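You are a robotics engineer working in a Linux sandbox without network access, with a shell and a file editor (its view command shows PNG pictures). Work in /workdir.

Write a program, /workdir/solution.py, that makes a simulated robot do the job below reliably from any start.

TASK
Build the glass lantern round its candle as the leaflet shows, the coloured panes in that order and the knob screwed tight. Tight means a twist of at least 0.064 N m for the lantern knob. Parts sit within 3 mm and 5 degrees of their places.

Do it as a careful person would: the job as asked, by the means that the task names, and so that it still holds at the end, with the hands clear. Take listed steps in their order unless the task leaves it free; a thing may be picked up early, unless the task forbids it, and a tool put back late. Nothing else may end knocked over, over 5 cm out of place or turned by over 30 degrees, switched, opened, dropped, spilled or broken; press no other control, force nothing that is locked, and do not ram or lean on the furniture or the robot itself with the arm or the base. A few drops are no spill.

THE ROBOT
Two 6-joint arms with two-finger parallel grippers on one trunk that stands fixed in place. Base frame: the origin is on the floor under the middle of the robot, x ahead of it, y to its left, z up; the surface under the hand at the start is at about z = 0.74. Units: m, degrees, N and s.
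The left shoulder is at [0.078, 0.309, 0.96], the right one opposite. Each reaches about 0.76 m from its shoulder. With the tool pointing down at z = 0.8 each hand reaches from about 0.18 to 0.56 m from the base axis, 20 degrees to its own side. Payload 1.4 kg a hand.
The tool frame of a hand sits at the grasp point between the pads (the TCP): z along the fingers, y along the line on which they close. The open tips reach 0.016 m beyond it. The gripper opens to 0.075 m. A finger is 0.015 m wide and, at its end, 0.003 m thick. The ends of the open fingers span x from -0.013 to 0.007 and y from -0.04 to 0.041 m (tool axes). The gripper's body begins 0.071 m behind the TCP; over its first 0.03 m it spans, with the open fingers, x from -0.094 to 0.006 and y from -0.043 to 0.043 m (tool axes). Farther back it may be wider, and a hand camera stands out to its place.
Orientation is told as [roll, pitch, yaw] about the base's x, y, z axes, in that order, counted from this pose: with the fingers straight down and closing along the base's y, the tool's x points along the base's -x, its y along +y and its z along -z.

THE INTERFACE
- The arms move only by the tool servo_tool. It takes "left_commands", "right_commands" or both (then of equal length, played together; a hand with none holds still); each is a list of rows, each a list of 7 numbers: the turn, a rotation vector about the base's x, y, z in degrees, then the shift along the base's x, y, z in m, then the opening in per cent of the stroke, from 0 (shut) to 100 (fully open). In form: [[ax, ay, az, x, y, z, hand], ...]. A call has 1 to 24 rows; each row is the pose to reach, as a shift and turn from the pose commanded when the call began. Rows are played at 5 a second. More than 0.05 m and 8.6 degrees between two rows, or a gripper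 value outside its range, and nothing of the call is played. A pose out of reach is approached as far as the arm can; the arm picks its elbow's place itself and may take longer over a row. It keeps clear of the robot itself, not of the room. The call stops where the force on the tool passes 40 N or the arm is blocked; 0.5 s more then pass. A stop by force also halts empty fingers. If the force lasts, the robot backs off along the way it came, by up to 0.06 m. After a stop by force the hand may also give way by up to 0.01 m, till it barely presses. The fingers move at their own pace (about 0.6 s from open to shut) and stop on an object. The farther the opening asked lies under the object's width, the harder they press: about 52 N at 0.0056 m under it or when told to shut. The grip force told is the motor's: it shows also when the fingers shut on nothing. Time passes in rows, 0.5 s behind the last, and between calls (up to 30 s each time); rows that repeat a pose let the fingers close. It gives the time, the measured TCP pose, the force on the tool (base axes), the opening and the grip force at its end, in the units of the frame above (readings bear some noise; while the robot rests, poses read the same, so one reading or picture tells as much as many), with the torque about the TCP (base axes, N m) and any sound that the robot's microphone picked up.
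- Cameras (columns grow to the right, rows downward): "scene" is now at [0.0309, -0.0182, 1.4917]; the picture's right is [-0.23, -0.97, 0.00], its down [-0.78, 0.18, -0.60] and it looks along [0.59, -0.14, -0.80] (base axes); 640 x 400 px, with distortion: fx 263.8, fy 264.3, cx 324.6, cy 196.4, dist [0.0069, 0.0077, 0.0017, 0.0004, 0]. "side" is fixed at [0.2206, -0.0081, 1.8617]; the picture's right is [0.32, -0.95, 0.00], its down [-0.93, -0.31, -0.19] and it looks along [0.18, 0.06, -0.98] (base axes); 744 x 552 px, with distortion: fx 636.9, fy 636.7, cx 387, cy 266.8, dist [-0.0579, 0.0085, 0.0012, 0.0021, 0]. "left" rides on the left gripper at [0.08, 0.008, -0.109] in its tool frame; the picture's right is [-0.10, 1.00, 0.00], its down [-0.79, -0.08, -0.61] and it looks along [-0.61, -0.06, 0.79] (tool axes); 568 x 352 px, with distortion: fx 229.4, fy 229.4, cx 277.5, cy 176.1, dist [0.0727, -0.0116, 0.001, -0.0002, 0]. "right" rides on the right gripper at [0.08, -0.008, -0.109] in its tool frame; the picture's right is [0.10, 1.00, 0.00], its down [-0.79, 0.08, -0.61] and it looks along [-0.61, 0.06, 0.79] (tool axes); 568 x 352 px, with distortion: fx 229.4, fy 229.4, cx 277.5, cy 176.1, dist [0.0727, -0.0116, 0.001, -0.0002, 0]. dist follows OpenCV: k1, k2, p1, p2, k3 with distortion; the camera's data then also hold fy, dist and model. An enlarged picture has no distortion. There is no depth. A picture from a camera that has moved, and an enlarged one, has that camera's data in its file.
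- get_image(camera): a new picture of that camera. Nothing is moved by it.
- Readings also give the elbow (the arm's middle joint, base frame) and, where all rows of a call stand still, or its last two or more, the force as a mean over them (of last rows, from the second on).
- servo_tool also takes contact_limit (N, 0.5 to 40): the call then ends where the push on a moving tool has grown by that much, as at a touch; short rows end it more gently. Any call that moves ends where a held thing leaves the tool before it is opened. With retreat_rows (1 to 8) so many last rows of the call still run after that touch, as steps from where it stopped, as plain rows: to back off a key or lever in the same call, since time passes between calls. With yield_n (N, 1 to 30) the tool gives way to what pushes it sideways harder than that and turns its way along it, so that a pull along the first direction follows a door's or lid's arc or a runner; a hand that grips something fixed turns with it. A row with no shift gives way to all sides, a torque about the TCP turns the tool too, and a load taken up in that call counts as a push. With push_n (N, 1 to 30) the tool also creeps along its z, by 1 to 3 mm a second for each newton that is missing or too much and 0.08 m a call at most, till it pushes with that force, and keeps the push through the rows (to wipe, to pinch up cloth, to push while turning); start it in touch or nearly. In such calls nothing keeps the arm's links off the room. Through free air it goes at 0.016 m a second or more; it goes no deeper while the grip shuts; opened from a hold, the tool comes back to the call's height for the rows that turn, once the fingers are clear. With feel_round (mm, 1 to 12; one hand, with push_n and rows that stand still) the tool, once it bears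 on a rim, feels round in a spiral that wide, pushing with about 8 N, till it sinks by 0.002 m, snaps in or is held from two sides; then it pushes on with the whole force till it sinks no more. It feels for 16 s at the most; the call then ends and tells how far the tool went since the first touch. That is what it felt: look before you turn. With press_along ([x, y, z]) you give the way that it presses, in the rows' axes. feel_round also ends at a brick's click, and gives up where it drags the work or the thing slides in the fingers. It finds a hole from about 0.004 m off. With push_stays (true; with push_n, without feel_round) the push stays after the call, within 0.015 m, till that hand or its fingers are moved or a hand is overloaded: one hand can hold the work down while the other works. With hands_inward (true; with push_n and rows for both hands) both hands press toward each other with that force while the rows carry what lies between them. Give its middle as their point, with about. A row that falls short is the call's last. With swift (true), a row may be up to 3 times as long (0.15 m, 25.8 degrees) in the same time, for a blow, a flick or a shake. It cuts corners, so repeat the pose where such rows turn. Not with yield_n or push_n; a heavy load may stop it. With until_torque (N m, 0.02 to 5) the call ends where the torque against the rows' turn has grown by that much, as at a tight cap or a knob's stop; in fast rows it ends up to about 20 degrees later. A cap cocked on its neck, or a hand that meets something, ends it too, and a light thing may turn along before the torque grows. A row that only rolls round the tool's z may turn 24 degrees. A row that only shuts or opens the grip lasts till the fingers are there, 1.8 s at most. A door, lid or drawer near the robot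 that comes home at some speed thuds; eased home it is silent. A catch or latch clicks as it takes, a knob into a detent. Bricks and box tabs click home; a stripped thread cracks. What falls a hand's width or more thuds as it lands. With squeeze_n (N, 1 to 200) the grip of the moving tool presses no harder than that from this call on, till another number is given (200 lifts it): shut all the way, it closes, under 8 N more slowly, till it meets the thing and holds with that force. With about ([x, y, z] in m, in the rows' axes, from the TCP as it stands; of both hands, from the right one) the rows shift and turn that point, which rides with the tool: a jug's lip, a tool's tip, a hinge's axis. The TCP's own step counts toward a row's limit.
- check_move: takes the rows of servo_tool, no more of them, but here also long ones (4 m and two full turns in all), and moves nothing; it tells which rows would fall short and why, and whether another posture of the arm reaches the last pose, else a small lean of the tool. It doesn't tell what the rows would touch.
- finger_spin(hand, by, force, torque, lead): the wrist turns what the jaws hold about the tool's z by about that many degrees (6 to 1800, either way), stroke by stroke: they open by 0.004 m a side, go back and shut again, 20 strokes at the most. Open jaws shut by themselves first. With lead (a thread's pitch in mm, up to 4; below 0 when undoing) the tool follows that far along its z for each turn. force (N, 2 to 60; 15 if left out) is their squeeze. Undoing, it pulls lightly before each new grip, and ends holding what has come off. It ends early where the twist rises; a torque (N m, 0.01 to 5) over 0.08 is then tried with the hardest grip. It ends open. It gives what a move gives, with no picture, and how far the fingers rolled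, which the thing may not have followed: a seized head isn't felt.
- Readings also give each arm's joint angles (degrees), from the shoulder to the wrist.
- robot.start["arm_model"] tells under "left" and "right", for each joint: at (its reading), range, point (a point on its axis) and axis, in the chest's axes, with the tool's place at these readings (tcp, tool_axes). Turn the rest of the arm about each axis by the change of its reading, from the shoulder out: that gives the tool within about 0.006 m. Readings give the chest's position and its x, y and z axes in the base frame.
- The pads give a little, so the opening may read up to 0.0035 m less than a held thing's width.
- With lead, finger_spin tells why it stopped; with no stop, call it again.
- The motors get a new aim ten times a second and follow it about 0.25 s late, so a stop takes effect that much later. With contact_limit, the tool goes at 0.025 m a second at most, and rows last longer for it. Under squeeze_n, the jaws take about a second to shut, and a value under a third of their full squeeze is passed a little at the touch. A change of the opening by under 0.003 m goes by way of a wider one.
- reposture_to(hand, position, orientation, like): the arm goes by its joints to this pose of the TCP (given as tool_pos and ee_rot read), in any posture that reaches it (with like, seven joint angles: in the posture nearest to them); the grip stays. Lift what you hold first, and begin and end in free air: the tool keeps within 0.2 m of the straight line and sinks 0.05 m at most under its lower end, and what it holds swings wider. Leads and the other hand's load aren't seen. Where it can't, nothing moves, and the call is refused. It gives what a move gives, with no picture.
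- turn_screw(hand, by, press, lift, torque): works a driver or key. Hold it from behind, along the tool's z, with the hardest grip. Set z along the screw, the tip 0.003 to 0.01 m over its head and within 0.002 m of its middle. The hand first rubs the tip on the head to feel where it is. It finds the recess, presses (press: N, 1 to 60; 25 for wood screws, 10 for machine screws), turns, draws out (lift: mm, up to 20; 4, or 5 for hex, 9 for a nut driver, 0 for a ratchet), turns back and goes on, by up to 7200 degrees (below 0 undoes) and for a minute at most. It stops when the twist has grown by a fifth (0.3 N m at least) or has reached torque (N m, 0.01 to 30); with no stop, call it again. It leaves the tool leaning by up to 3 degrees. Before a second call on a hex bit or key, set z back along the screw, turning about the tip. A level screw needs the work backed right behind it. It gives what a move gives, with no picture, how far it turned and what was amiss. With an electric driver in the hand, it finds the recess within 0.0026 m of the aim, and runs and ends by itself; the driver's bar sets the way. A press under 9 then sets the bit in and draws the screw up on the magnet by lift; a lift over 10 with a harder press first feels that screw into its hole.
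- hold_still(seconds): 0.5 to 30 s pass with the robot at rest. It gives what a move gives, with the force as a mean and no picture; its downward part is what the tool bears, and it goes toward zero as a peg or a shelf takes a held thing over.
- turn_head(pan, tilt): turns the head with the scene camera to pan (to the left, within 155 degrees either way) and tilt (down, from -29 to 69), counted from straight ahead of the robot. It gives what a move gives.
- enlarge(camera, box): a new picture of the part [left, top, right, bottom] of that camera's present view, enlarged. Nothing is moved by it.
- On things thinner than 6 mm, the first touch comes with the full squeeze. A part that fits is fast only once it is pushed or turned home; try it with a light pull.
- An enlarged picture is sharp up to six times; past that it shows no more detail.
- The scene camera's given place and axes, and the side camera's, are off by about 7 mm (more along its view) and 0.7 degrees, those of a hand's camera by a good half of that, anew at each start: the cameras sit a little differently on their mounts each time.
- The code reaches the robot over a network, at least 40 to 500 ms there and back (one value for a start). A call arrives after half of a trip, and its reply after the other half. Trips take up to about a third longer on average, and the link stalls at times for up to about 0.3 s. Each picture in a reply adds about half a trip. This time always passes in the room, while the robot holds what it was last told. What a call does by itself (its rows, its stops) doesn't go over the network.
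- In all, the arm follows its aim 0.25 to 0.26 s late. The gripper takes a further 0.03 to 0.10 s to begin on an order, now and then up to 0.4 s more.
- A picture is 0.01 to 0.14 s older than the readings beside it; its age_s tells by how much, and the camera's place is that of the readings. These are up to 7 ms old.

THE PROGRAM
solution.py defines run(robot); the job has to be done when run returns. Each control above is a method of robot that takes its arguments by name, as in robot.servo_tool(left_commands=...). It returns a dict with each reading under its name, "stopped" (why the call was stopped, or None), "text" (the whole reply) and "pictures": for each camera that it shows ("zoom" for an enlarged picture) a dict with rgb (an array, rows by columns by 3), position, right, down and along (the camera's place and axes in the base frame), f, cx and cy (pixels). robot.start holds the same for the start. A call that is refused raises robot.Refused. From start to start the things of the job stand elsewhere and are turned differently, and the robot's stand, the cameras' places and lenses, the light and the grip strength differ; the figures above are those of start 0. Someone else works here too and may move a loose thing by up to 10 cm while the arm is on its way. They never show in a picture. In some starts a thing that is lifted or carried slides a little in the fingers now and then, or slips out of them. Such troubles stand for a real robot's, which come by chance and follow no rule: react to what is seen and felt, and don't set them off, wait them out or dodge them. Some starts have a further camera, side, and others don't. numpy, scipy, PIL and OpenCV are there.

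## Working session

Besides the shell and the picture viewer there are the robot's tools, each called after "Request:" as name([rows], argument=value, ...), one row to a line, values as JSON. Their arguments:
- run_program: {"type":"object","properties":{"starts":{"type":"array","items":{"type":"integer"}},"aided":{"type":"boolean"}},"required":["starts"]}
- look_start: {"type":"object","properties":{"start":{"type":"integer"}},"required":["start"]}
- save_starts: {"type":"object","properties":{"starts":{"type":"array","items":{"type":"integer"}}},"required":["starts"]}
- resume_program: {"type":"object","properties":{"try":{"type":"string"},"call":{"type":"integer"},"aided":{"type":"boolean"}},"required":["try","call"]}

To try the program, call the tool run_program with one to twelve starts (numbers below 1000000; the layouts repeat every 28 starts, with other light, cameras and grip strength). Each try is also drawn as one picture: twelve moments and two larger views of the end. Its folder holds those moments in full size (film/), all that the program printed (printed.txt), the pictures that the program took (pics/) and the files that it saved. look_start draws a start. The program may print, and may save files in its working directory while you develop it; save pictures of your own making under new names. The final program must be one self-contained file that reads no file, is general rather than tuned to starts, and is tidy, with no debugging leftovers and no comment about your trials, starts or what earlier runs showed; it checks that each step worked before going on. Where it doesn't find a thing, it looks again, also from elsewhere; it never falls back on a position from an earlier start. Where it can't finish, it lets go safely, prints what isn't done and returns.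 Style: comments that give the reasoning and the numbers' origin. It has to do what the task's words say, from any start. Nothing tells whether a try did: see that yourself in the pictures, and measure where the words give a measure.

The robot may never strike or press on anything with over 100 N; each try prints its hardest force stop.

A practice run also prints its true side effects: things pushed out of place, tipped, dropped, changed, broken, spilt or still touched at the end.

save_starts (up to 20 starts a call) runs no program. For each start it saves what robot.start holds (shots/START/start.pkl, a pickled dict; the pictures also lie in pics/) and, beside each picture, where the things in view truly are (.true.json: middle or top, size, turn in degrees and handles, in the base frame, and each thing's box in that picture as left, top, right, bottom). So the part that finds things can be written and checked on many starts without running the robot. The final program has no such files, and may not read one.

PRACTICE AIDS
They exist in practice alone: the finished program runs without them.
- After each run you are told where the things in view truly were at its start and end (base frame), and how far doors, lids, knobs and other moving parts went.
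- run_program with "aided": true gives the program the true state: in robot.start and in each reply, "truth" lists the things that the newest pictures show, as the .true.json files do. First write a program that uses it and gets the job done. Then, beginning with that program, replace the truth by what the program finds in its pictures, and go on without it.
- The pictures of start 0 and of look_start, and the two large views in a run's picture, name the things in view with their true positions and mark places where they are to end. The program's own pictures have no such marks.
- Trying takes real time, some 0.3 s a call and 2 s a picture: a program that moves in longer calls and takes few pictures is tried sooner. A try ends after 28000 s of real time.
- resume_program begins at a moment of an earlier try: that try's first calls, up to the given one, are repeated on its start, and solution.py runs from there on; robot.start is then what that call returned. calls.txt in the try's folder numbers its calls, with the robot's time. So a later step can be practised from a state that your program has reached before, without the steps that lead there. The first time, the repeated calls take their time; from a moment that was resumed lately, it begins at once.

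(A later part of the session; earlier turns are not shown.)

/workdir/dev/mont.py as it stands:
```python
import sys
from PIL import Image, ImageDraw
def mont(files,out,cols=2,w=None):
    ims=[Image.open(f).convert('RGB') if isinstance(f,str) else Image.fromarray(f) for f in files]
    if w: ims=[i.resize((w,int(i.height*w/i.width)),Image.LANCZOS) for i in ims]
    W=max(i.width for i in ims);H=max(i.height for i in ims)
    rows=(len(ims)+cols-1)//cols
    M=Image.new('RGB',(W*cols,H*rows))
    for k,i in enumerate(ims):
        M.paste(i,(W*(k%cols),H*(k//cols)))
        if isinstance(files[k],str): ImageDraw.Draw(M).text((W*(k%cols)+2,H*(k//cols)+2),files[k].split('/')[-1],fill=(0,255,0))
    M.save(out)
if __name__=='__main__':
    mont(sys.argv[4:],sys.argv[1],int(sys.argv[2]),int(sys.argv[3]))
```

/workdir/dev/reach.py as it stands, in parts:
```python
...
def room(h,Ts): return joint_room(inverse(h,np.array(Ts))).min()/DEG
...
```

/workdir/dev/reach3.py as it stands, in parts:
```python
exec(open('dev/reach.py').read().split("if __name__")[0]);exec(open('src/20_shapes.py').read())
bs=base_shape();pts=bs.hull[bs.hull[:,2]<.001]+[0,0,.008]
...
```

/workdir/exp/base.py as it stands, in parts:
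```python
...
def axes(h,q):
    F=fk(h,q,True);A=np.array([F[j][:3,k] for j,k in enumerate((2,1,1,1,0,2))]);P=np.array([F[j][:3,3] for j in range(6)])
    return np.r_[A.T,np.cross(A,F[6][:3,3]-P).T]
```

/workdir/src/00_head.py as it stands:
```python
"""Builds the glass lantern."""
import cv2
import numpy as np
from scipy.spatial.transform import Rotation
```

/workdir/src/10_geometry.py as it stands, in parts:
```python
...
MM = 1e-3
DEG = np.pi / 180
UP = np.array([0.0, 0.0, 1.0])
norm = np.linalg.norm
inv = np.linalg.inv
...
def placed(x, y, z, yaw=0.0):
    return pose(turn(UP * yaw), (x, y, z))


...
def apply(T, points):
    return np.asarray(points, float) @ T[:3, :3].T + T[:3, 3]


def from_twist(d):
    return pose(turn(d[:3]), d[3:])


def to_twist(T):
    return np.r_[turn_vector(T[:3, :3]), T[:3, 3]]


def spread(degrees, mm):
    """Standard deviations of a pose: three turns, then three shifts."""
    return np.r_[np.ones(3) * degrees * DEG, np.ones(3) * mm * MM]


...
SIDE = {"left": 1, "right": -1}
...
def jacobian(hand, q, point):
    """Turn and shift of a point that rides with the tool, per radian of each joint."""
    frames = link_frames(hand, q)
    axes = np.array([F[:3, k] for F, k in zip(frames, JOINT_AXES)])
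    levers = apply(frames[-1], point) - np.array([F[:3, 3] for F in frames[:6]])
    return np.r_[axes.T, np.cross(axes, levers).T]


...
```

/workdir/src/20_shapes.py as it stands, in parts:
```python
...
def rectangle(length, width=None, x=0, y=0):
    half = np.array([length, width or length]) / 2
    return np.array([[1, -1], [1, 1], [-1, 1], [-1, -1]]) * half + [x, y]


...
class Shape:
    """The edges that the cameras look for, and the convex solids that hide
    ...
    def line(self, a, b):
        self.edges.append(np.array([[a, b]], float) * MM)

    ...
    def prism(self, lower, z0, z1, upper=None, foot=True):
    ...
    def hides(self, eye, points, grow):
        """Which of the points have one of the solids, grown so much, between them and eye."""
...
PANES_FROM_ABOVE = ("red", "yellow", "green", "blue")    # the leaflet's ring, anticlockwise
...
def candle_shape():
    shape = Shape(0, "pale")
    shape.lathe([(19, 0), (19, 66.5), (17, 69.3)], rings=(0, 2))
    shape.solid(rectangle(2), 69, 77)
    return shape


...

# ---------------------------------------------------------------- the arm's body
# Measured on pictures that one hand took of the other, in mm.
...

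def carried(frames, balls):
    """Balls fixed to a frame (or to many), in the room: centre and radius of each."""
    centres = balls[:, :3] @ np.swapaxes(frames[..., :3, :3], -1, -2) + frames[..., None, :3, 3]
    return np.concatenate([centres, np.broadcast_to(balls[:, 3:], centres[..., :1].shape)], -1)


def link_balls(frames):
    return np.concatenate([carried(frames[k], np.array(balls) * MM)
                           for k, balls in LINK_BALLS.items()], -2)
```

```bash
cd /workdir && python3 -c "
import pickle,glob,numpy as np
np.set_printoptions(precision=2,suppress=True,linewidth=200)
for f in glob.glob('runs/012*/log.pkl'):
  L=pickle.load(open(f,'rb'))
  for h in (0,1):
    for n in 'ABCDEFG':
        g,a,b=[np.degrees([e[k][h] for e in L if e[0]==n]) for k in (1,2,3)]
        print(h,n,'mean',(g-b).mean(0),'sd',(g-b).std(0),'creep',np.abs(a-b).mean(0))
"
```

```text
0 A mean [-0.31 -1.12 -0.16 -0.02 -0.21 -0.22] sd [0.08 0.22 0.35 0.26 0.11 0.07] creep [0.06 0.05 0.08 0.02 0.03 0.04]
0 B mean [-0.17 -0.83 -0.45  0.16 -0.29 -0.4 ] sd [0.07 0.15 0.27 0.19 0.13 0.1 ] creep [0.02 0.02 0.04 0.01 0.04 0.03]
0 C mean [-0.14 -0.89 -0.39  0.24 -0.42 -0.47] sd [0.06 0.08 0.19 0.16 0.08 0.07] creep [0.01 0.01 0.02 0.01 0.01 0.  ]
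0 D mean [-0.23 -0.95 -0.31  0.16 -0.22 -0.46] sd [0.08 0.13 0.15 0.1  0.07 0.14] creep [0.01 0.01 0.05 0.04 0.02 0.05]
0 E mean [-0.18 -0.73 -0.54  0.27 -0.26 -0.42] sd [0.1  0.29 0.34 0.21 0.15 0.18] creep [0.02 0.01 0.05 0.05 0.04 0.02]
0 F mean [-0.32 -1.02 -0.6   0.41 -0.45 -0.48] sd [0.07 0.09 0.2  0.19 0.12 0.13] creep [0.05 0.01 0.01 0.01 0.02 0.01]
0 G mean [-0.23 -1.07 -0.51  0.34 -0.29 -0.31] sd [0.1  0.18 0.31 0.23 0.15 0.11] creep [0.03 0.04 0.04 0.02 0.03 0.03]
1 A mean [-0.34 -0.77 -0.45 -0.12 -0.4  -0.25] sd [0.13 0.15 0.37 0.33 0.12 0.14] creep [0.02 0.02 0.03 0.02 0.04 0.03]
1 B mean [-0.14 -1.01 -0.24  0.02 -0.5  -0.37] sd [0.08 0.19 0.25 0.18 0.14 0.13] creep [0.02 0.02 0.02 0.02 0.03 0.02]
1 C mean [-0.15 -0.99 -0.3   0.09 -0.55 -0.38] sd [0.04 0.13 0.29 0.19 0.15 0.08] creep [0.01 0.01 0.02 0.01 0.01 0.01]
1 D mean [-0.19 -0.94 -0.17  0.05 -0.39 -0.34] sd [0.08 0.11 0.19 0.14 0.11 0.14] creep [0.01 0.01 0.02 0.02 0.02 0.01]
1 E mean [-0.12 -0.84 -0.4   0.15 -0.41 -0.34] sd [0.14 0.22 0.41 0.28 0.12 0.18] creep [0.03 0.05 0.04 0.02 0.04 0.01]
1 F mean [-0.32 -1.02 -0.63  0.4  -0.64 -0.45] sd [0.06 0.12 0.24 0.17 0.12 0.08] creep [0.04 0.02 0.02 0.01 0.01 0.01]
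1 G mean [-0.22 -1.11 -0.37  0.1  -0.34 -0.36] sd [0.17 0.3  0.55 0.3  0.1  0.13] creep [0.04 0.05 0.02 0.02 0.04 0.03]
0 A mean [-0.21 -0.9  -0.98  0.48 -0.22 -0.29] sd [0.12 0.18 0.26 0.24 0.1  0.14] creep [0.03 0.06 0.02 0.02 0.04 0.04]
0 B mean [-0.16 -0.92 -0.6   0.34 -0.23 -0.4 ] sd [0.09 0.11 0.2  0.13 0.13 0.1 ] creep [0.01 0.01 0.05 0.03 0.03 0.02]
0 C mean [-0.18 -0.83 -0.52  0.31 -0.27 -0.35] sd [0.06 0.1  0.21 0.17 0.22 0.08] creep [0.02 0.01 0.02 0.01 0.01 0.01]
0 D mean [-0.19 -0.88 -0.54  0.35 -0.2  -0.4 ] sd [0.07 0.1  0.21 0.24 0.16 0.06] creep [0.01 0.01 0.01 0.02 0.02 0.02]
0 E mean [-0.14 -0.89 -0.58  0.42 -0.34 -0.35] sd [0.12 0.26 0.36 0.27 0.16 0.12] creep [0.02 0.02 0.05 0.04 0.01 0.01]
0 F mean [-0.36 -0.94 -0.8   0.55 -0.35 -0.47] sd [0.09 0.14 0.29 0.25 0.14 0.08] creep [0.02 0.02 0.01 0.01 0.01 0.02]
0 G mean [-0.12 -0.86 -0.85  0.48 -0.31 -0.32] sd [0.1  0.16 0.35 0.32 0.14 0.12] creep [0.03 0.09 0.02 0.04 0.03 0.06]
1 A mean [-0.26 -0.83 -0.72  0.37 -0.4  -0.27] sd [0.16 0.3  0.49 0.32 0.12 0.13] creep [0.03 0.02 0.04 0.02 0.02 0.02]
1 B mean [-0.22 -0.91 -0.29  0.09 -0.36 -0.29] sd [0.1  0.09 0.24 0.23 0.15 0.16] creep [0.02 0.03 0.07 0.03 0.03 0.02]
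1 C mean [-0.22 -0.89 -0.23  0.17 -0.51 -0.34] sd [0.06 0.12 0.24 0.2  0.11 0.08] creep [0.01 0.01 0.02 0.01 0.01 0.01]
1 D mean [-0.19 -0.89 -0.2   0.14 -0.4  -0.27] sd [0.09 0.13 0.25 0.18 0.15 0.14] creep [0.01 0.01 0.02 0.01 0.05 0.01]
1 E mean [-0.19 -0.92 -0.22  0.2  -0.33 -0.35] sd [0.15 0.3  0.39 0.27 0.13 0.14] creep [0.01 0.02 0.07 0.05 0.04 0.02]
1 F mean [-0.4  -0.99 -0.61  0.47 -0.55 -0.38] sd [0.09 0.09 0.31 0.17 0.15 0.08] creep [0.03 0.02 0.01 0.01 0.02 0.02]
1 G mean [-0.3  -1.23  0.03 -0.04 -0.28 -0.22] sd [0.13 0.15 0.23 0.16 0.11 0.14] creep [0.02 0.03 0.02 0.01 0.01 0.01]
```

```bash
cd /workdir && cat > /tmp/t.py <<'E'
exec(open('src/00_head.py').read());exec(open('src/10_geometry.py').read())
import pickle,glob
np.set_printoptions(precision=2,suppress=True,linewidth=200)
for n in 'ABCDEFG':
  out=[]
  for f in glob.glob('runs/012*/log.pkl'):
    L=pickle.load(open(f,'rb'))
    for h,hand in enumerate(SIDE):
        g,a,b=[np.array([e[k][h] for e in L if e[0]==n]) for k in (1,2,3)]
        J=jacobian(hand,g[0],[.05,0,.09]);out.append(((g-b)@J[3:].T/MM).std(0))
  print(n,np.array(out).ravel())
for n in 'CD':
  g,a,b=[np.degrees([e[k][0] for e in L if e[0]==n]) for k in (1,2,3)]
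  print(np.c_[g-g.mean(0),b-b.mean(0)])
E
python3 /tmp/t.py; cat exp/e4.py | head -60
```

```text
A [1.24 0.67 1.23 0.63 1.   1.73 0.48 1.11 1.02 1.03 1.08 1.31]
B [0.89 0.45 1.48 0.71 0.53 1.16 0.65 0.48 0.98 0.76 0.6  1.09]
C [0.38 0.25 0.78 0.64 0.55 0.86 0.57 0.79 0.83 0.54 0.32 0.68]
D [0.52 0.76 0.76 0.54 0.49 0.88 0.79 0.67 0.78 0.79 0.62 1.08]
E [0.98 0.63 0.87 0.81 1.24 1.15 0.61 0.77 0.73 0.91 0.98 1.24]
F [0.63 0.51 0.97 0.71 0.66 0.99 0.8  0.65 1.04 1.25 0.57 1.53]
G [0.93 0.67 1.37 1.34 1.29 1.26 1.12 0.56 1.84 0.65 0.99 0.6 ]
[[-0.11  0.22 -0.26  0.16  0.01  0.17 -0.24  0.15 -0.16  0.15  0.3   0.25]
 [-0.35 -0.11 -0.24  0.06 -0.07  0.09 -0.33 -0.09 -0.07  0.03  0.06  0.14]
 [ 0.21 -0.25  0.23 -0.29 -0.01 -0.07  0.21 -0.3   0.59 -0.7  -0.22  0.03]
 [-0.06  0.26  0.18 -0.14 -0.08  0.19  0.02  0.38 -0.15  0.02 -0.39  0.04]
 [ 0.17 -0.02 -0.08  0.27 -0.05 -0.22  0.23 -0.06 -0.31  0.49 -0.41 -0.39]
 [ 0.17  0.16  0.11  0.24  0.32  0.12  0.07  0.25  0.09  0.17  0.6   0.14]
 [ 0.16 -0.18 -0.21  0.07  0.19 -0.23  0.19 -0.26 -0.21  0.08  0.4  -0.18]
 [-0.12  0.22  0.05  0.02 -0.12 -0.01 -0.12  0.41 -0.03  0.09  0.01 -0.08]
 [-0.04 -0.27  0.3   0.01 -0.23  0.14 -0.02 -0.41  0.53 -0.18 -0.36  0.12]
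 [ 0.23  0.03 -0.1  -0.22  0.17 -0.21  0.23  0.15 -0.32 -0.22 -0.01 -0.19]
 [-0.01  0.03  0.29 -0.29  0.06  0.12 -0.05 -0.04  0.09 -0.02  0.09  0.2 ]
 [-0.25 -0.09 -0.25  0.11 -0.19 -0.09 -0.19 -0.18 -0.05  0.1  -0.07 -0.08]]
[[ 0.17 -0.07  0.18  0.1   0.18 -0.21  0.2  -0.21  0.06  0.46  0.02 -0.19]
 [-0.31 -0.31  0.15  0.02 -0.07 -0.19 -0.35 -0.25  0.07  0.3   0.05 -0.16]
 [ 0.05 -0.16  0.06 -0.08 -0.06  0.18  0.15 -0.12  0.13 -0.15 -0.15  0.14]
 [-0.3  -0.01 -0.25  0.12 -0.07  0.3  -0.23 -0.   -0.27  0.2  -0.27  0.23]
 [-0.25  0.23  0.11 -0.07  0.12  0.07 -0.31  0.19  0.2  -0.11  0.32 -0.02]
 [ 0.04  0.2  -0.33  0.14 -0.14 -0.1  -0.06  0.09 -0.35  0.06 -0.19  0.  ]
 [ 0.24  0.12 -0.08 -0.11  0.16 -0.24  0.2   0.08  0.39 -0.53  0.51 -0.27]
 [ 0.07  0.12  0.11 -0.17  0.11 -0.16  0.14  0.12  0.1  -0.35  0.11 -0.12]
 [-0.14 -0.1  -0.04 -0.29 -0.12 -0.29 -0.08  0.16 -0.44  0.09 -0.18 -0.21]
 [ 0.09  0.16 -0.28  0.06  0.13  0.3   0.13  0.08 -0.21 -0.21 -0.01  0.28]
 [ 0.15 -0.1   0.22  0.22 -0.06  0.16  0.17 -0.18  0.42  0.14 -0.15  0.1 ]
 [ 0.19 -0.07  0.15  0.06 -0.19  0.17  0.05  0.05 -0.1   0.1  -0.07  0.22]]
def run(robot):
    b=Bot(robot); rng=np.random.default_rng(0)
    T={'left':tool([.45,.14,.98],-30,30),'right':tool([.40,-.2,.94],10,0,40)}
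    for h in SIDE: b.joint(h,T[h])
    Q={h:ik(h,T[h]) for h in SIDE}
    def both(qs,tag):
        cmds={}
        for h in SIDE:
            C=b.cmd[h];Ts=[fk(h,q) for q in qs[h]]
            cmds[h+'_commands']=[[*map(float,rotvec(T[:3,:3]@C[:3,:3].T)/D),*map(float,T[:3,3]-C[:3,3]),100] for T in Ts];b.cmd[h]=Ts[-1]
        r=robot.servo_tool(**cmds);b.rec('move',r,tag=tag)
        if r['stopped']: print(r['stopped'])
    def show(tag): print(tag,*[' '.join('%5.2f'%x for x in np.r_[(ik(h,readT(b.r,h))-ik(h,b.cmd[h]))/D,(readT(b.r,h)-b.cmd[h])[:3,3]*1e3])+' |' for h in SIDE])
    for zs in ([12,12,8,4,0],[12,12,10,8,6,4,3,2,1,0]):
        for k in range(10):
            d=np.zeros(2) if k<4 else rng.normal(size=2)*.8
            both({h:[ik(h,pose(p=np.r_[d,z]*1e-3)@T[h]) for z in zs] for h in SIDE},('peck',d));show('%5.2f %5.2f'%tuple(d))
    for js in ([0,3],[2,4]):
        Q={h:ik(h,readT(b.r,h)) for h in SIDE};e=np.zeros(6);e[js]=D
        for k in range(14):
            both({h:[Q[h]+e*.1*k] for h in SIDE},('ramp',k));show('%s %.1f'%(js,.1*k))
    b.save()
```

```bash
cd /workdir
cat > src/30_belief.py <<'E'


# ---------------------------------------------------------------- what is believed
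# The readings are off by degrees and the fits are to half a millimetre, so one
# Kalman filter holds every unknown: the arms' and cameras' errors and the pose
# of each thing. Every picture of a known thing sharpens all of them together.

SLOTS = 6 * 30


def adjoint(T):
    """Takes a small turn and shift in the frame T into the frame that T is given in."""
    A = np.kron(np.eye(2), T[:3, :3])
    A[3:, :3] = np.cross(T[:3, 3], T[:3, :3].T).T
    return A


class Belief:
    def __init__(self):
        self.covariance = np.zeros((SLOTS, SLOTS))
        self.unknowns = []

    def correct(self, change):
        for unknown in self.unknowns:
            unknown.correct(change[unknown.slot])


class Unknown:
    """Six numbers of the belief."""

    def __init__(self, belief, value, sigma):
        self.belief = belief
        self.slot = slice(6 * len(belief.unknowns), 6 * len(belief.unknowns) + 6)
        belief.unknowns.append(self)
        self.reset(value, sigma)

    def reset(self, value, sigma, keep=0.0):
        """Starts afresh, but for the share keep of the old ties to the other unknowns."""
        P = self.belief.covariance
        P[self.slot] *= keep
        P[:, self.slot] *= keep
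        P[self.slot, self.slot] += (1 - keep ** 2) * np.diag(np.square(sigma))
        self.value = value

    def correct(self, change):
        self.value = self.value + change


class Frame(Unknown):
    """A pose that rides on a parent; without one it stands in the room."""

    def __init__(self, belief, parent, value, sigma):
        super().__init__(belief, value, sigma)
        self.parent = parent

    def correct(self, change):
        self.value = self.value @ from_twist(change)

    @property
    def pose(self):
        return self.parent.pose @ self.value if self.parent else self.value

    def sensitivity(self):
        """How the frame moves in the room with each number of the belief."""
        J = self.parent.sensitivity() if self.parent else np.zeros((6, SLOTS))
        J[:, self.slot] += adjoint(self.pose)
        return J

    def against(self, other):
        """The same as seen from another frame, in this one's own axes."""
        return adjoint(inv(self.pose)) @ (self.sensitivity() - (other.sensitivity() if other else 0))

    def doubt(self, other):
        """Covariance of this pose as seen from another frame."""
        J = self.against(other)
        return J @ self.belief.covariance @ J.T + np.diag(spread(0.001, 0.001) ** 2)

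    def ride_on(self, parent):
        A = np.eye(SLOTS)
        A[self.slot] = self.against(parent)
        self.belief.covariance = A @ self.belief.covariance @ A.T
        self.value = inv(parent.pose) @ self.pose if parent else self.pose
        self.parent = parent

    def loosen(self, covariance):
        self.belief.covariance[self.slot, self.slot] += covariance

    def observe(self, other, relative, information):
        """Takes in the likeliest pose in the other frame and how firmly it was measured."""
        J, C = self.against(other), self.doubt(other)
        PJ = self.belief.covariance @ J.T
        for _ in range(2):    # once more, since a correction by degrees isn't linear
            gap = to_twist(inv(self.pose) @ other.pose @ relative)
            self.belief.correct(PJ @ np.linalg.solve(C, gap))
        gain = np.linalg.solve(np.eye(6) + information @ C, information)
        self.belief.covariance -= PJ @ (gain + gain.T) @ PJ.T / 2
E
cat > src/40_vision.py <<'E'


# ---------------------------------------------------------------- pictures

# Hue and its half range (degrees), least and most saturation, least brightness.
COLOURS = {"table": (217, 14, 0.2, 0.6, 60), "grey": (0, 181, 0, 0.2, 60),
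           "pale": (0, 181, 0, 0.22, 150), "warm": (28, 38, 0.14, 1, 25),
           "wax": (35, 40, 0, 0.55, 80), "red": (355, 20, 0.45, 1, 25),
           "yellow": (42, 20, 0.4, 1, 40), "green": (130, 45, 0.4, 1, 20),
           "blue": (236, 18, 0.52, 1, 25)}
DIRECTIONS = 12    # edges are sorted into so many directions


class View:
    """An enlarged picture (these have no distortion), made ready for matching edges."""

    def __init__(self, picture):
        self.rgb = np.ascontiguousarray(picture["rgb"])
        self.f, self.centre = picture["f"], np.array([picture["cx"], picture["cy"]])
        self.size = np.array(self.rgb.shape[1::-1])
        values = self.rgb.astype(np.float32) + 8
        # Squaring undoes the camera's gamma, which would draw edges to their dark side.
        self.light = cv2.GaussianBlur(values ** 2, (0, 0), 0.8)
        # The root does the opposite, so that edges in the shade are found too.
        soft = cv2.GaussianBlur(22 * np.sqrt(values), (0, 0), 1.1)
        gx, gy = cv2.Sobel(soft, cv2.CV_32F, 1, 0), cv2.Sobel(soft, cv2.CV_32F, 0, 1)
        channel = np.hypot(gx, gy).argmax(2)[..., None]
        gx, gy = (np.take_along_axis(g, channel, 2)[..., 0] for g in (gx, gy))
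        self.grain = np.median(np.hypot(gx, gy))
        edges = cv2.Canny((4 * gx).astype(np.int16), (4 * gy).astype(np.int16),
                          32 + 6 * self.grain, 72 + 12 * self.grain, L2gradient=True) > 0
        rows, columns = np.nonzero(edges)
        angles = np.arctan2(gy[edges], gx[edges])
        self.gaps = np.full((DIRECTIONS, *edges.shape), 99, np.float32)
        for k in range(DIRECTIONS):
            blank = np.ones(edges.shape, np.uint8)
            blank[rows, columns] = np.abs(np.sin(angles - k * np.pi / DIRECTIONS)) > 0.3
            self.gaps[k, 1:-1, 1:-1] = cv2.distanceTransform(blank, cv2.DIST_L2, 3)[1:-1, 1:-1]

    def pixels(self, points):
        return self.centre + self.f * points[..., :2] / np.maximum(points[..., 2:], 0.01)

    def inside(self, pixels, margin=4):
        return ((pixels > margin) & (pixels < self.size - 1 - margin)).all(-1)

    def index(self, pixels):
        whole = np.rint(pixels).clip(0, self.size - 1).astype(int)
        return whole[..., 1], whole[..., 0]

    def mask(self, colour):
        hue, half, least, most, bright = COLOURS[colour]
        h, s, v = cv2.split(cv2.cvtColor(cv2.GaussianBlur(self.rgb.astype(np.float32), (0, 0), 1),
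                                         cv2.COLOR_RGB2HSV))
        return (np.abs((h - hue + 180) % 360 - 180) < half) & (s >= least) & (s <= most) & (v > bright)

    def across(self, points, tangents):
        """Pixels of points on edges, and the unit vectors across the edges there."""
        pixels = self.pixels(points)
        along = self.pixels(points + 0.1 * MM * tangents) - pixels
        return pixels, along[..., ::-1] * [-1, 1] / (norm(along, axis=-1, keepdims=True) + 1e-12)

    def match(self, pixels, normals, tolerance):
        """About the share of the points that have an edge of their direction so near."""
        k = np.rint(np.arctan2(normals[..., 1], normals[..., 0]) * DIRECTIONS / np.pi).astype(int)
        return (1 / (1 + (self.gaps[(k % DIRECTIONS, *self.index(pixels))] / tolerance) ** 2)).mean(-1)

    def snap(self, pixels, normals, reach):
        """How far along each normal the best edge lies, and its contrast (0 if none)."""
        steps = np.arange(-reach - 1.5, reach + 1.6, 0.5)
        lines = pixels[:, None] + steps[:, None] * normals[:, None]
        aside = normals[:, None, ::-1] * [1.5, -1.5]
        profile = np.mean([cv2.remap(self.light, (lines + k * aside).astype(np.float32), None,
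                                     cv2.INTER_CUBIC, borderMode=cv2.BORDER_REPLICATE)
                           for k in (-1, 0, 1)], 0)
        slope = norm(profile[:, 2:] - profile[:, :-2], axis=2)
        before, here, after, steps = slope[:, :-2], slope[:, 1:-1], slope[:, 2:], steps[2:-2]
        soft = 22 * np.abs(profile) ** 0.25
        contrast = norm(soft[:, 3:-1] - soft[:, 1:-3], axis=2)
        contrast *= (here >= before) & (here > after) & (contrast > 2 + 0.3 * self.grain)
        merit = contrast / (contrast + 8) * np.exp(-0.85 * (steps / reach) ** 2)
        best = np.arange(len(merit)), merit.argmax(1)
        peak = 0.25 * (after - before)[best] / np.maximum((2 * here - before - after)[best], 1e-6)
        return steps[best[1]] + peak.clip(-0.25, 0.25), contrast[best]


def edge_samples(shape, view, T, hidden=None, margin=4):
    """Points on the edges that show with the shape at T in the camera's frame,
    some 6 pixels apart, with their tangents and the numbers of their edges."""
    eye = inv(T)[:3, 3]
    segments, numbers = shape.segments(eye)
    ends = view.pixels(apply(T, segments))
    counts = (norm(ends[:, 1] - ends[:, 0], axis=1) // 6).clip(1, 80).astype(int)
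    which = np.repeat(np.arange(len(segments)), counts)
    share = np.concatenate([np.arange(1, n + 1) / (n + 1) for n in counts])
    along = segments[which, 1] - segments[which, 0]
    points = segments[which, 0] + share[:, None] * along
    # Of glass only the outline shows well: edges with none of it behind them either.
    tested = 2 * points - eye if shape.colour in PANES_FROM_ABOVE else points
    shown = view.inside(view.pixels(apply(T, points)), margin)
    shown &= ~shape.hides(eye, tested, -0.1 * MM)
    if hidden and shown.any():
        shown[shown] = ~hidden(apply(T, points[shown]))
    return points[shown], (along / norm(along, axis=1)[:, None])[shown], numbers[which][shown]


def search(view, T, points, tangents, doubt, random):
    """The twist of the pose T, within its doubt, that lays the points best on edges.
    Random poses are bred with a shrinking tolerance."""
    some = random.permutation(len(points))[:160]
    points, seen = points[some], apply(T, points[some])
    pixels, normals = view.across(seen, tangents[some] @ T[:3, :3].T)
    root = np.linalg.cholesky(doubt)
    moves = (np.cross(root[:3].T[:, None], points) + root[3:].T[:, None]) @ T[:3, :3].T
    flow = (view.pixels(seen + moves / 100) - pixels).reshape(6, -1) * 100
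    power, modes = np.linalg.eigh(flow @ flow.T / len(points))
    swing = np.sqrt(np.maximum(power, 1e-9))    # pixels per standard deviation of each mode
    moves = modes.T @ moves.reshape(6, -1)
    tolerance = max(1.5, swing.max() / 7)
    count = int(np.clip(30 * np.maximum(swing / tolerance, 1).prod(), 200, 3000))
    brood = np.r_[np.zeros((1, 6)), random.normal(0, 1.3, (count, 6))]
    while True:
        moved = view.pixels(seen + (brood @ moves).reshape(len(brood), -1, 3))
        merit = view.match(moved, normals, tolerance) - 0.004 * (brood ** 2).sum(1)
        best = brood[np.argsort(-merit)[:max(count // 80, 10)]]
        if tolerance < 1.5:
            return root @ modes @ best[0]
        scatter = random.normal(size=(20 * len(best), 6)) * np.minimum(0.6 * tolerance / swing, 0.5)
        brood = np.r_[best, np.repeat(best, 20, 0) + scatter]
        tolerance *= 0.75


Fit = namedtuple("Fit", "pose information quality pixels good")


def fit(shape, view, expected, doubt, hidden, random):
    """The shape's likeliest pose in the camera's frame; None if too little of it is in view.
    The quality is the share of the samples that end on an edge."""
    points, tangents, _ = edge_samples(shape, view, expected, hidden, -20)
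    if len(points) < 15:
        return None
    T = expected @ from_twist(search(view, expected, points, tangents, doubt, random))
    prior = inv(doubt)
    for reach in (5, 4, 3, 2.5, 2.5):
        points, tangents, numbers = edge_samples(shape, view, T, hidden)
        if len(points) < 15:
            return None
        seen = apply(T, points)
        pixels, normals = view.across(seen, tangents @ T[:3, :3].T)
        offsets, contrast = view.snap(pixels, normals, reach)
        scale = view.f / seen[:, 2]
        slope = np.c_[normals, -(normals * seen[:, :2]).sum(1) / seen[:, 2]] * scale[:, None] @ T[:3, :3]
        J = np.c_[np.cross(points, slope), slope]
        # Each sample has 0.3 px of noise. All of an edge share a further 0.15 px, and
        # 0.1 mm because the real edge is rounded, so a long edge counts little more.
        shared = np.hypot(0.15, 0.1 * MM * scale)
        trust = contrast / (contrast + 6) / (0.3 ** 2 + np.bincount(numbers)[numbers] * shared ** 2)
        misses, pull = offsets, prior @ to_twist(inv(expected) @ T)
        for _ in range(3):
            weights = trust / (1 + (misses / (0.25 * reach + shared)) ** 2) ** 2
            information = J.T @ (J * weights[:, None])
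            step = np.linalg.solve(information + prior, J.T @ (weights * offsets) - pull)
            misses = offsets - J @ step
        T = T @ from_twist(step)
    good = (contrast > 0) & (np.abs(misses) < 0.6 + 2.5 * shared)
    return Fit(T, information, good.mean(), view.pixels(apply(T, points)), good)


def sweep(shape, view, camera, rest, wanted):
    """Poses on the table, best first, at which the shape (lying as rest says)
    covers wanted pixels and its edges fall on the picture's."""
    step = max(4 * MM, shape.radius / 14)    # 4 degrees move its rim by as much
    spots = np.mgrid[0.1:1.0:step, -0.65:0.65:step].reshape(2, -1).T
    spots = np.c_[spots, np.full(len(spots), TABLE)]
    into_view = inv(camera)
    centres = apply(into_view, spots + UP * apply(rest, shape.middle)[2])
    near = cv2.dilate(wanted.astype(np.uint8), np.ones((25, 25))) > 0
    spots = spots[near[view.index(view.pixels(centres))] & view.inside(view.pixels(centres))]
    if not len(spots):
        return []
    # Turns are counted from the line of sight, so that the same edges show at every spot.
    bearing = np.arctan2(*(spots - camera[:3, 3]).T[1::-1])
    frames = np.tile(np.eye(4), (len(spots), 1, 1))
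    frames[:, :3, :3], frames[:, :3, 3] = Rotation.from_rotvec(np.outer(bearing, UP)).as_matrix(), spots
    probes = shape.hull[np.linspace(0, len(shape.hull) - 1, 16).astype(int)] * 0.75 + shape.middle * 0.25
    symmetry = shape.symmetry if abs(rest[2, 2]) > 0.9 else 1
    merits, poses = [], []
    for yaw in np.arange(0, 360 / symmetry, 4) * DEG if symmetry else [0]:
        T = into_view @ frames @ placed(0, 0, 0, yaw) @ rest
        filled = wanted[view.index(view.pixels(carried(T, probes)))].mean(1)
        T, filled = T[filled > 0.5], filled[filled > 0.5]
        if len(T):
            points, tangents, _ = edge_samples(shape, view, T[len(T) // 2], margin=-999)
            some = np.linspace(0, len(points) - 1, 70).astype(int)
            pixels, normals = view.across(carried(T, points[some]),
                                          tangents[some] @ np.swapaxes(T[:, :3, :3], 1, 2))
            merit = view.match(pixels, normals, 0.8 * step * view.f / T[:, 2:3, 3]) * (1 + filled)
            best = np.argsort(-merit)[:200]
            merits.append(merit[best])
            poses.append(camera @ T[best])
    found = []
    for T in np.concatenate(poses)[np.argsort(-np.concatenate(merits))[:300]] if poses else []:
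        if all(norm(T[:3, 3] - other[:3, 3]) > 3 * step for other in found):
            found.append(T)
    return found[:3]
E
python3 - <<'E'
s=open('src/20_shapes.py').read()
a=s.index('def carried(');b=s.index('def link_balls')
s=s[:a]+s[b:]
s=s.replace('Shape(0, "pale")','Shape(0, "wax")').replace('''# ---------------------------------------------------------------- the arm's body''','''def leaflet_shape():
    """The card leans back on a stand, which is taken to fill all the room under it."""
    shape = Shape(1, "pale")
    shape.prism(rectangle(145, 430), 0, 266, rectangle(5, 430, 70), foot=False)
    shape.line([-72, -215, 2], [-72, 215, 2])
    return shape


# ---------------------------------------------------------------- the arm's body''')
open('src/20_shapes.py','w').write(s)
s=open('src/10_geometry.py').read()
s=s.replace('''def from_twist''','''def carried(frames, points):
    """apply() for many frames at once; columns past the third are kept as they are."""
    out = np.empty(frames.shape[:-2] + points.shape)
    out[..., :3] = points[:, :3] @ np.swapaxes(frames[..., :3, :3], -1, -2) + frames[..., None, :3, 3]
    out[..., 3:] = points[:, 3:]
    return out


def from_twist''',1).replace('''norm = np''','''TABLE = 0.74    # defines height; what the real one differs by counts as the arms' error
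norm = np''',1)
open('src/10_geometry.py','w').write(s)
s=open('src/00_head.py').read()
s=s.replace('import cv2','from collections import namedtuple\nfrom itertools import permutations, product\n\nimport cv2').replace('from scipy.spatial','from scipy.sparse.csgraph import dijkstra\nfrom scipy.spatial')
open('src/00_head.py','w').write(s)
E
cat dev/id4.py | head -60
```

```text
from lib import *
for run,hs in (('005_start0',['left']),('008_start17',SIDE),('006_start4',SIDE),('006_start0',SIDE)):
  log=pickle.load(open(f'runs/{run}/log.pkl','rb'))
  for h in hs:
    E=[];T=[]
    for e in log:
        if e['kind']!='move' or e.get('h',h)!=h: continue
        q=ik(h,readT(e,h));qc=ik(h,e['cmd'][h])
        if q is None or qc is None: continue
        E.append(qc-q);T.append(axes(h,q).T@np.r_[e[h+'_ft_torque'],e[h+'_ft_force']])
    E=np.array(E);T=np.array(T)
    print(run,h,len(E),'err mean',(E.mean(0)/D).round(2),'sd',(E.std(0)/D).round(2))
    for j in range(6):
        k,c=np.polyfit(E[:,j],T[:,j],1);print('   kp %.1f c %.2f res %.3f'%(k,c,np.std(T[:,j]-k*E[:,j]-c)),end='')
    print()
```

```bash
cd /workdir && python3 dev/mont.py view/a.png 2 800 shots/3/pics/000_side.png $(ls runs/011_start31/film/* | tail -1); cat shots/3/pics/000_side.json; cat shots/3/pics/000_scene.json; ls runs/011_start31/film/
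```

```text
{"position": [0.6684, 0.6083, 1.628], "right": [-0.8842, 0.4671, 0.0], "down": [0.3596, 0.6806, -0.6383], "along": [-0.2982, -0.5644, -0.7698], "f": 720.0, "cx": 387.0, "cy": 266.8, "fy": 719.8, "dist": [-0.0579, 0.0085, 0.0012, 0.0021, 0], "model": "radial", "age_s": 0.036}{"position": [0.0218, 0.0094, 1.4804], "right": [0.1379, -0.9905, 0.0], "down": [-0.8721, -0.1214, -0.474], "along": [0.4694, 0.0653, -0.8805], "f": 304.4, "cx": 324.6, "cy": 196.4, "fy": 305.0, "dist": [0.0069, 0.0077, 0.0017, 0.0004, 0], "model": "radial", "age_s": 0.05}00_0s.png
01_0s.png
02_5s.png
03_5s.png
04_5s.png
05_13s.png
06_13s.png
07_16s.png
08_16s.png
09_16s.png
10_17s.png
11_17s.png
```

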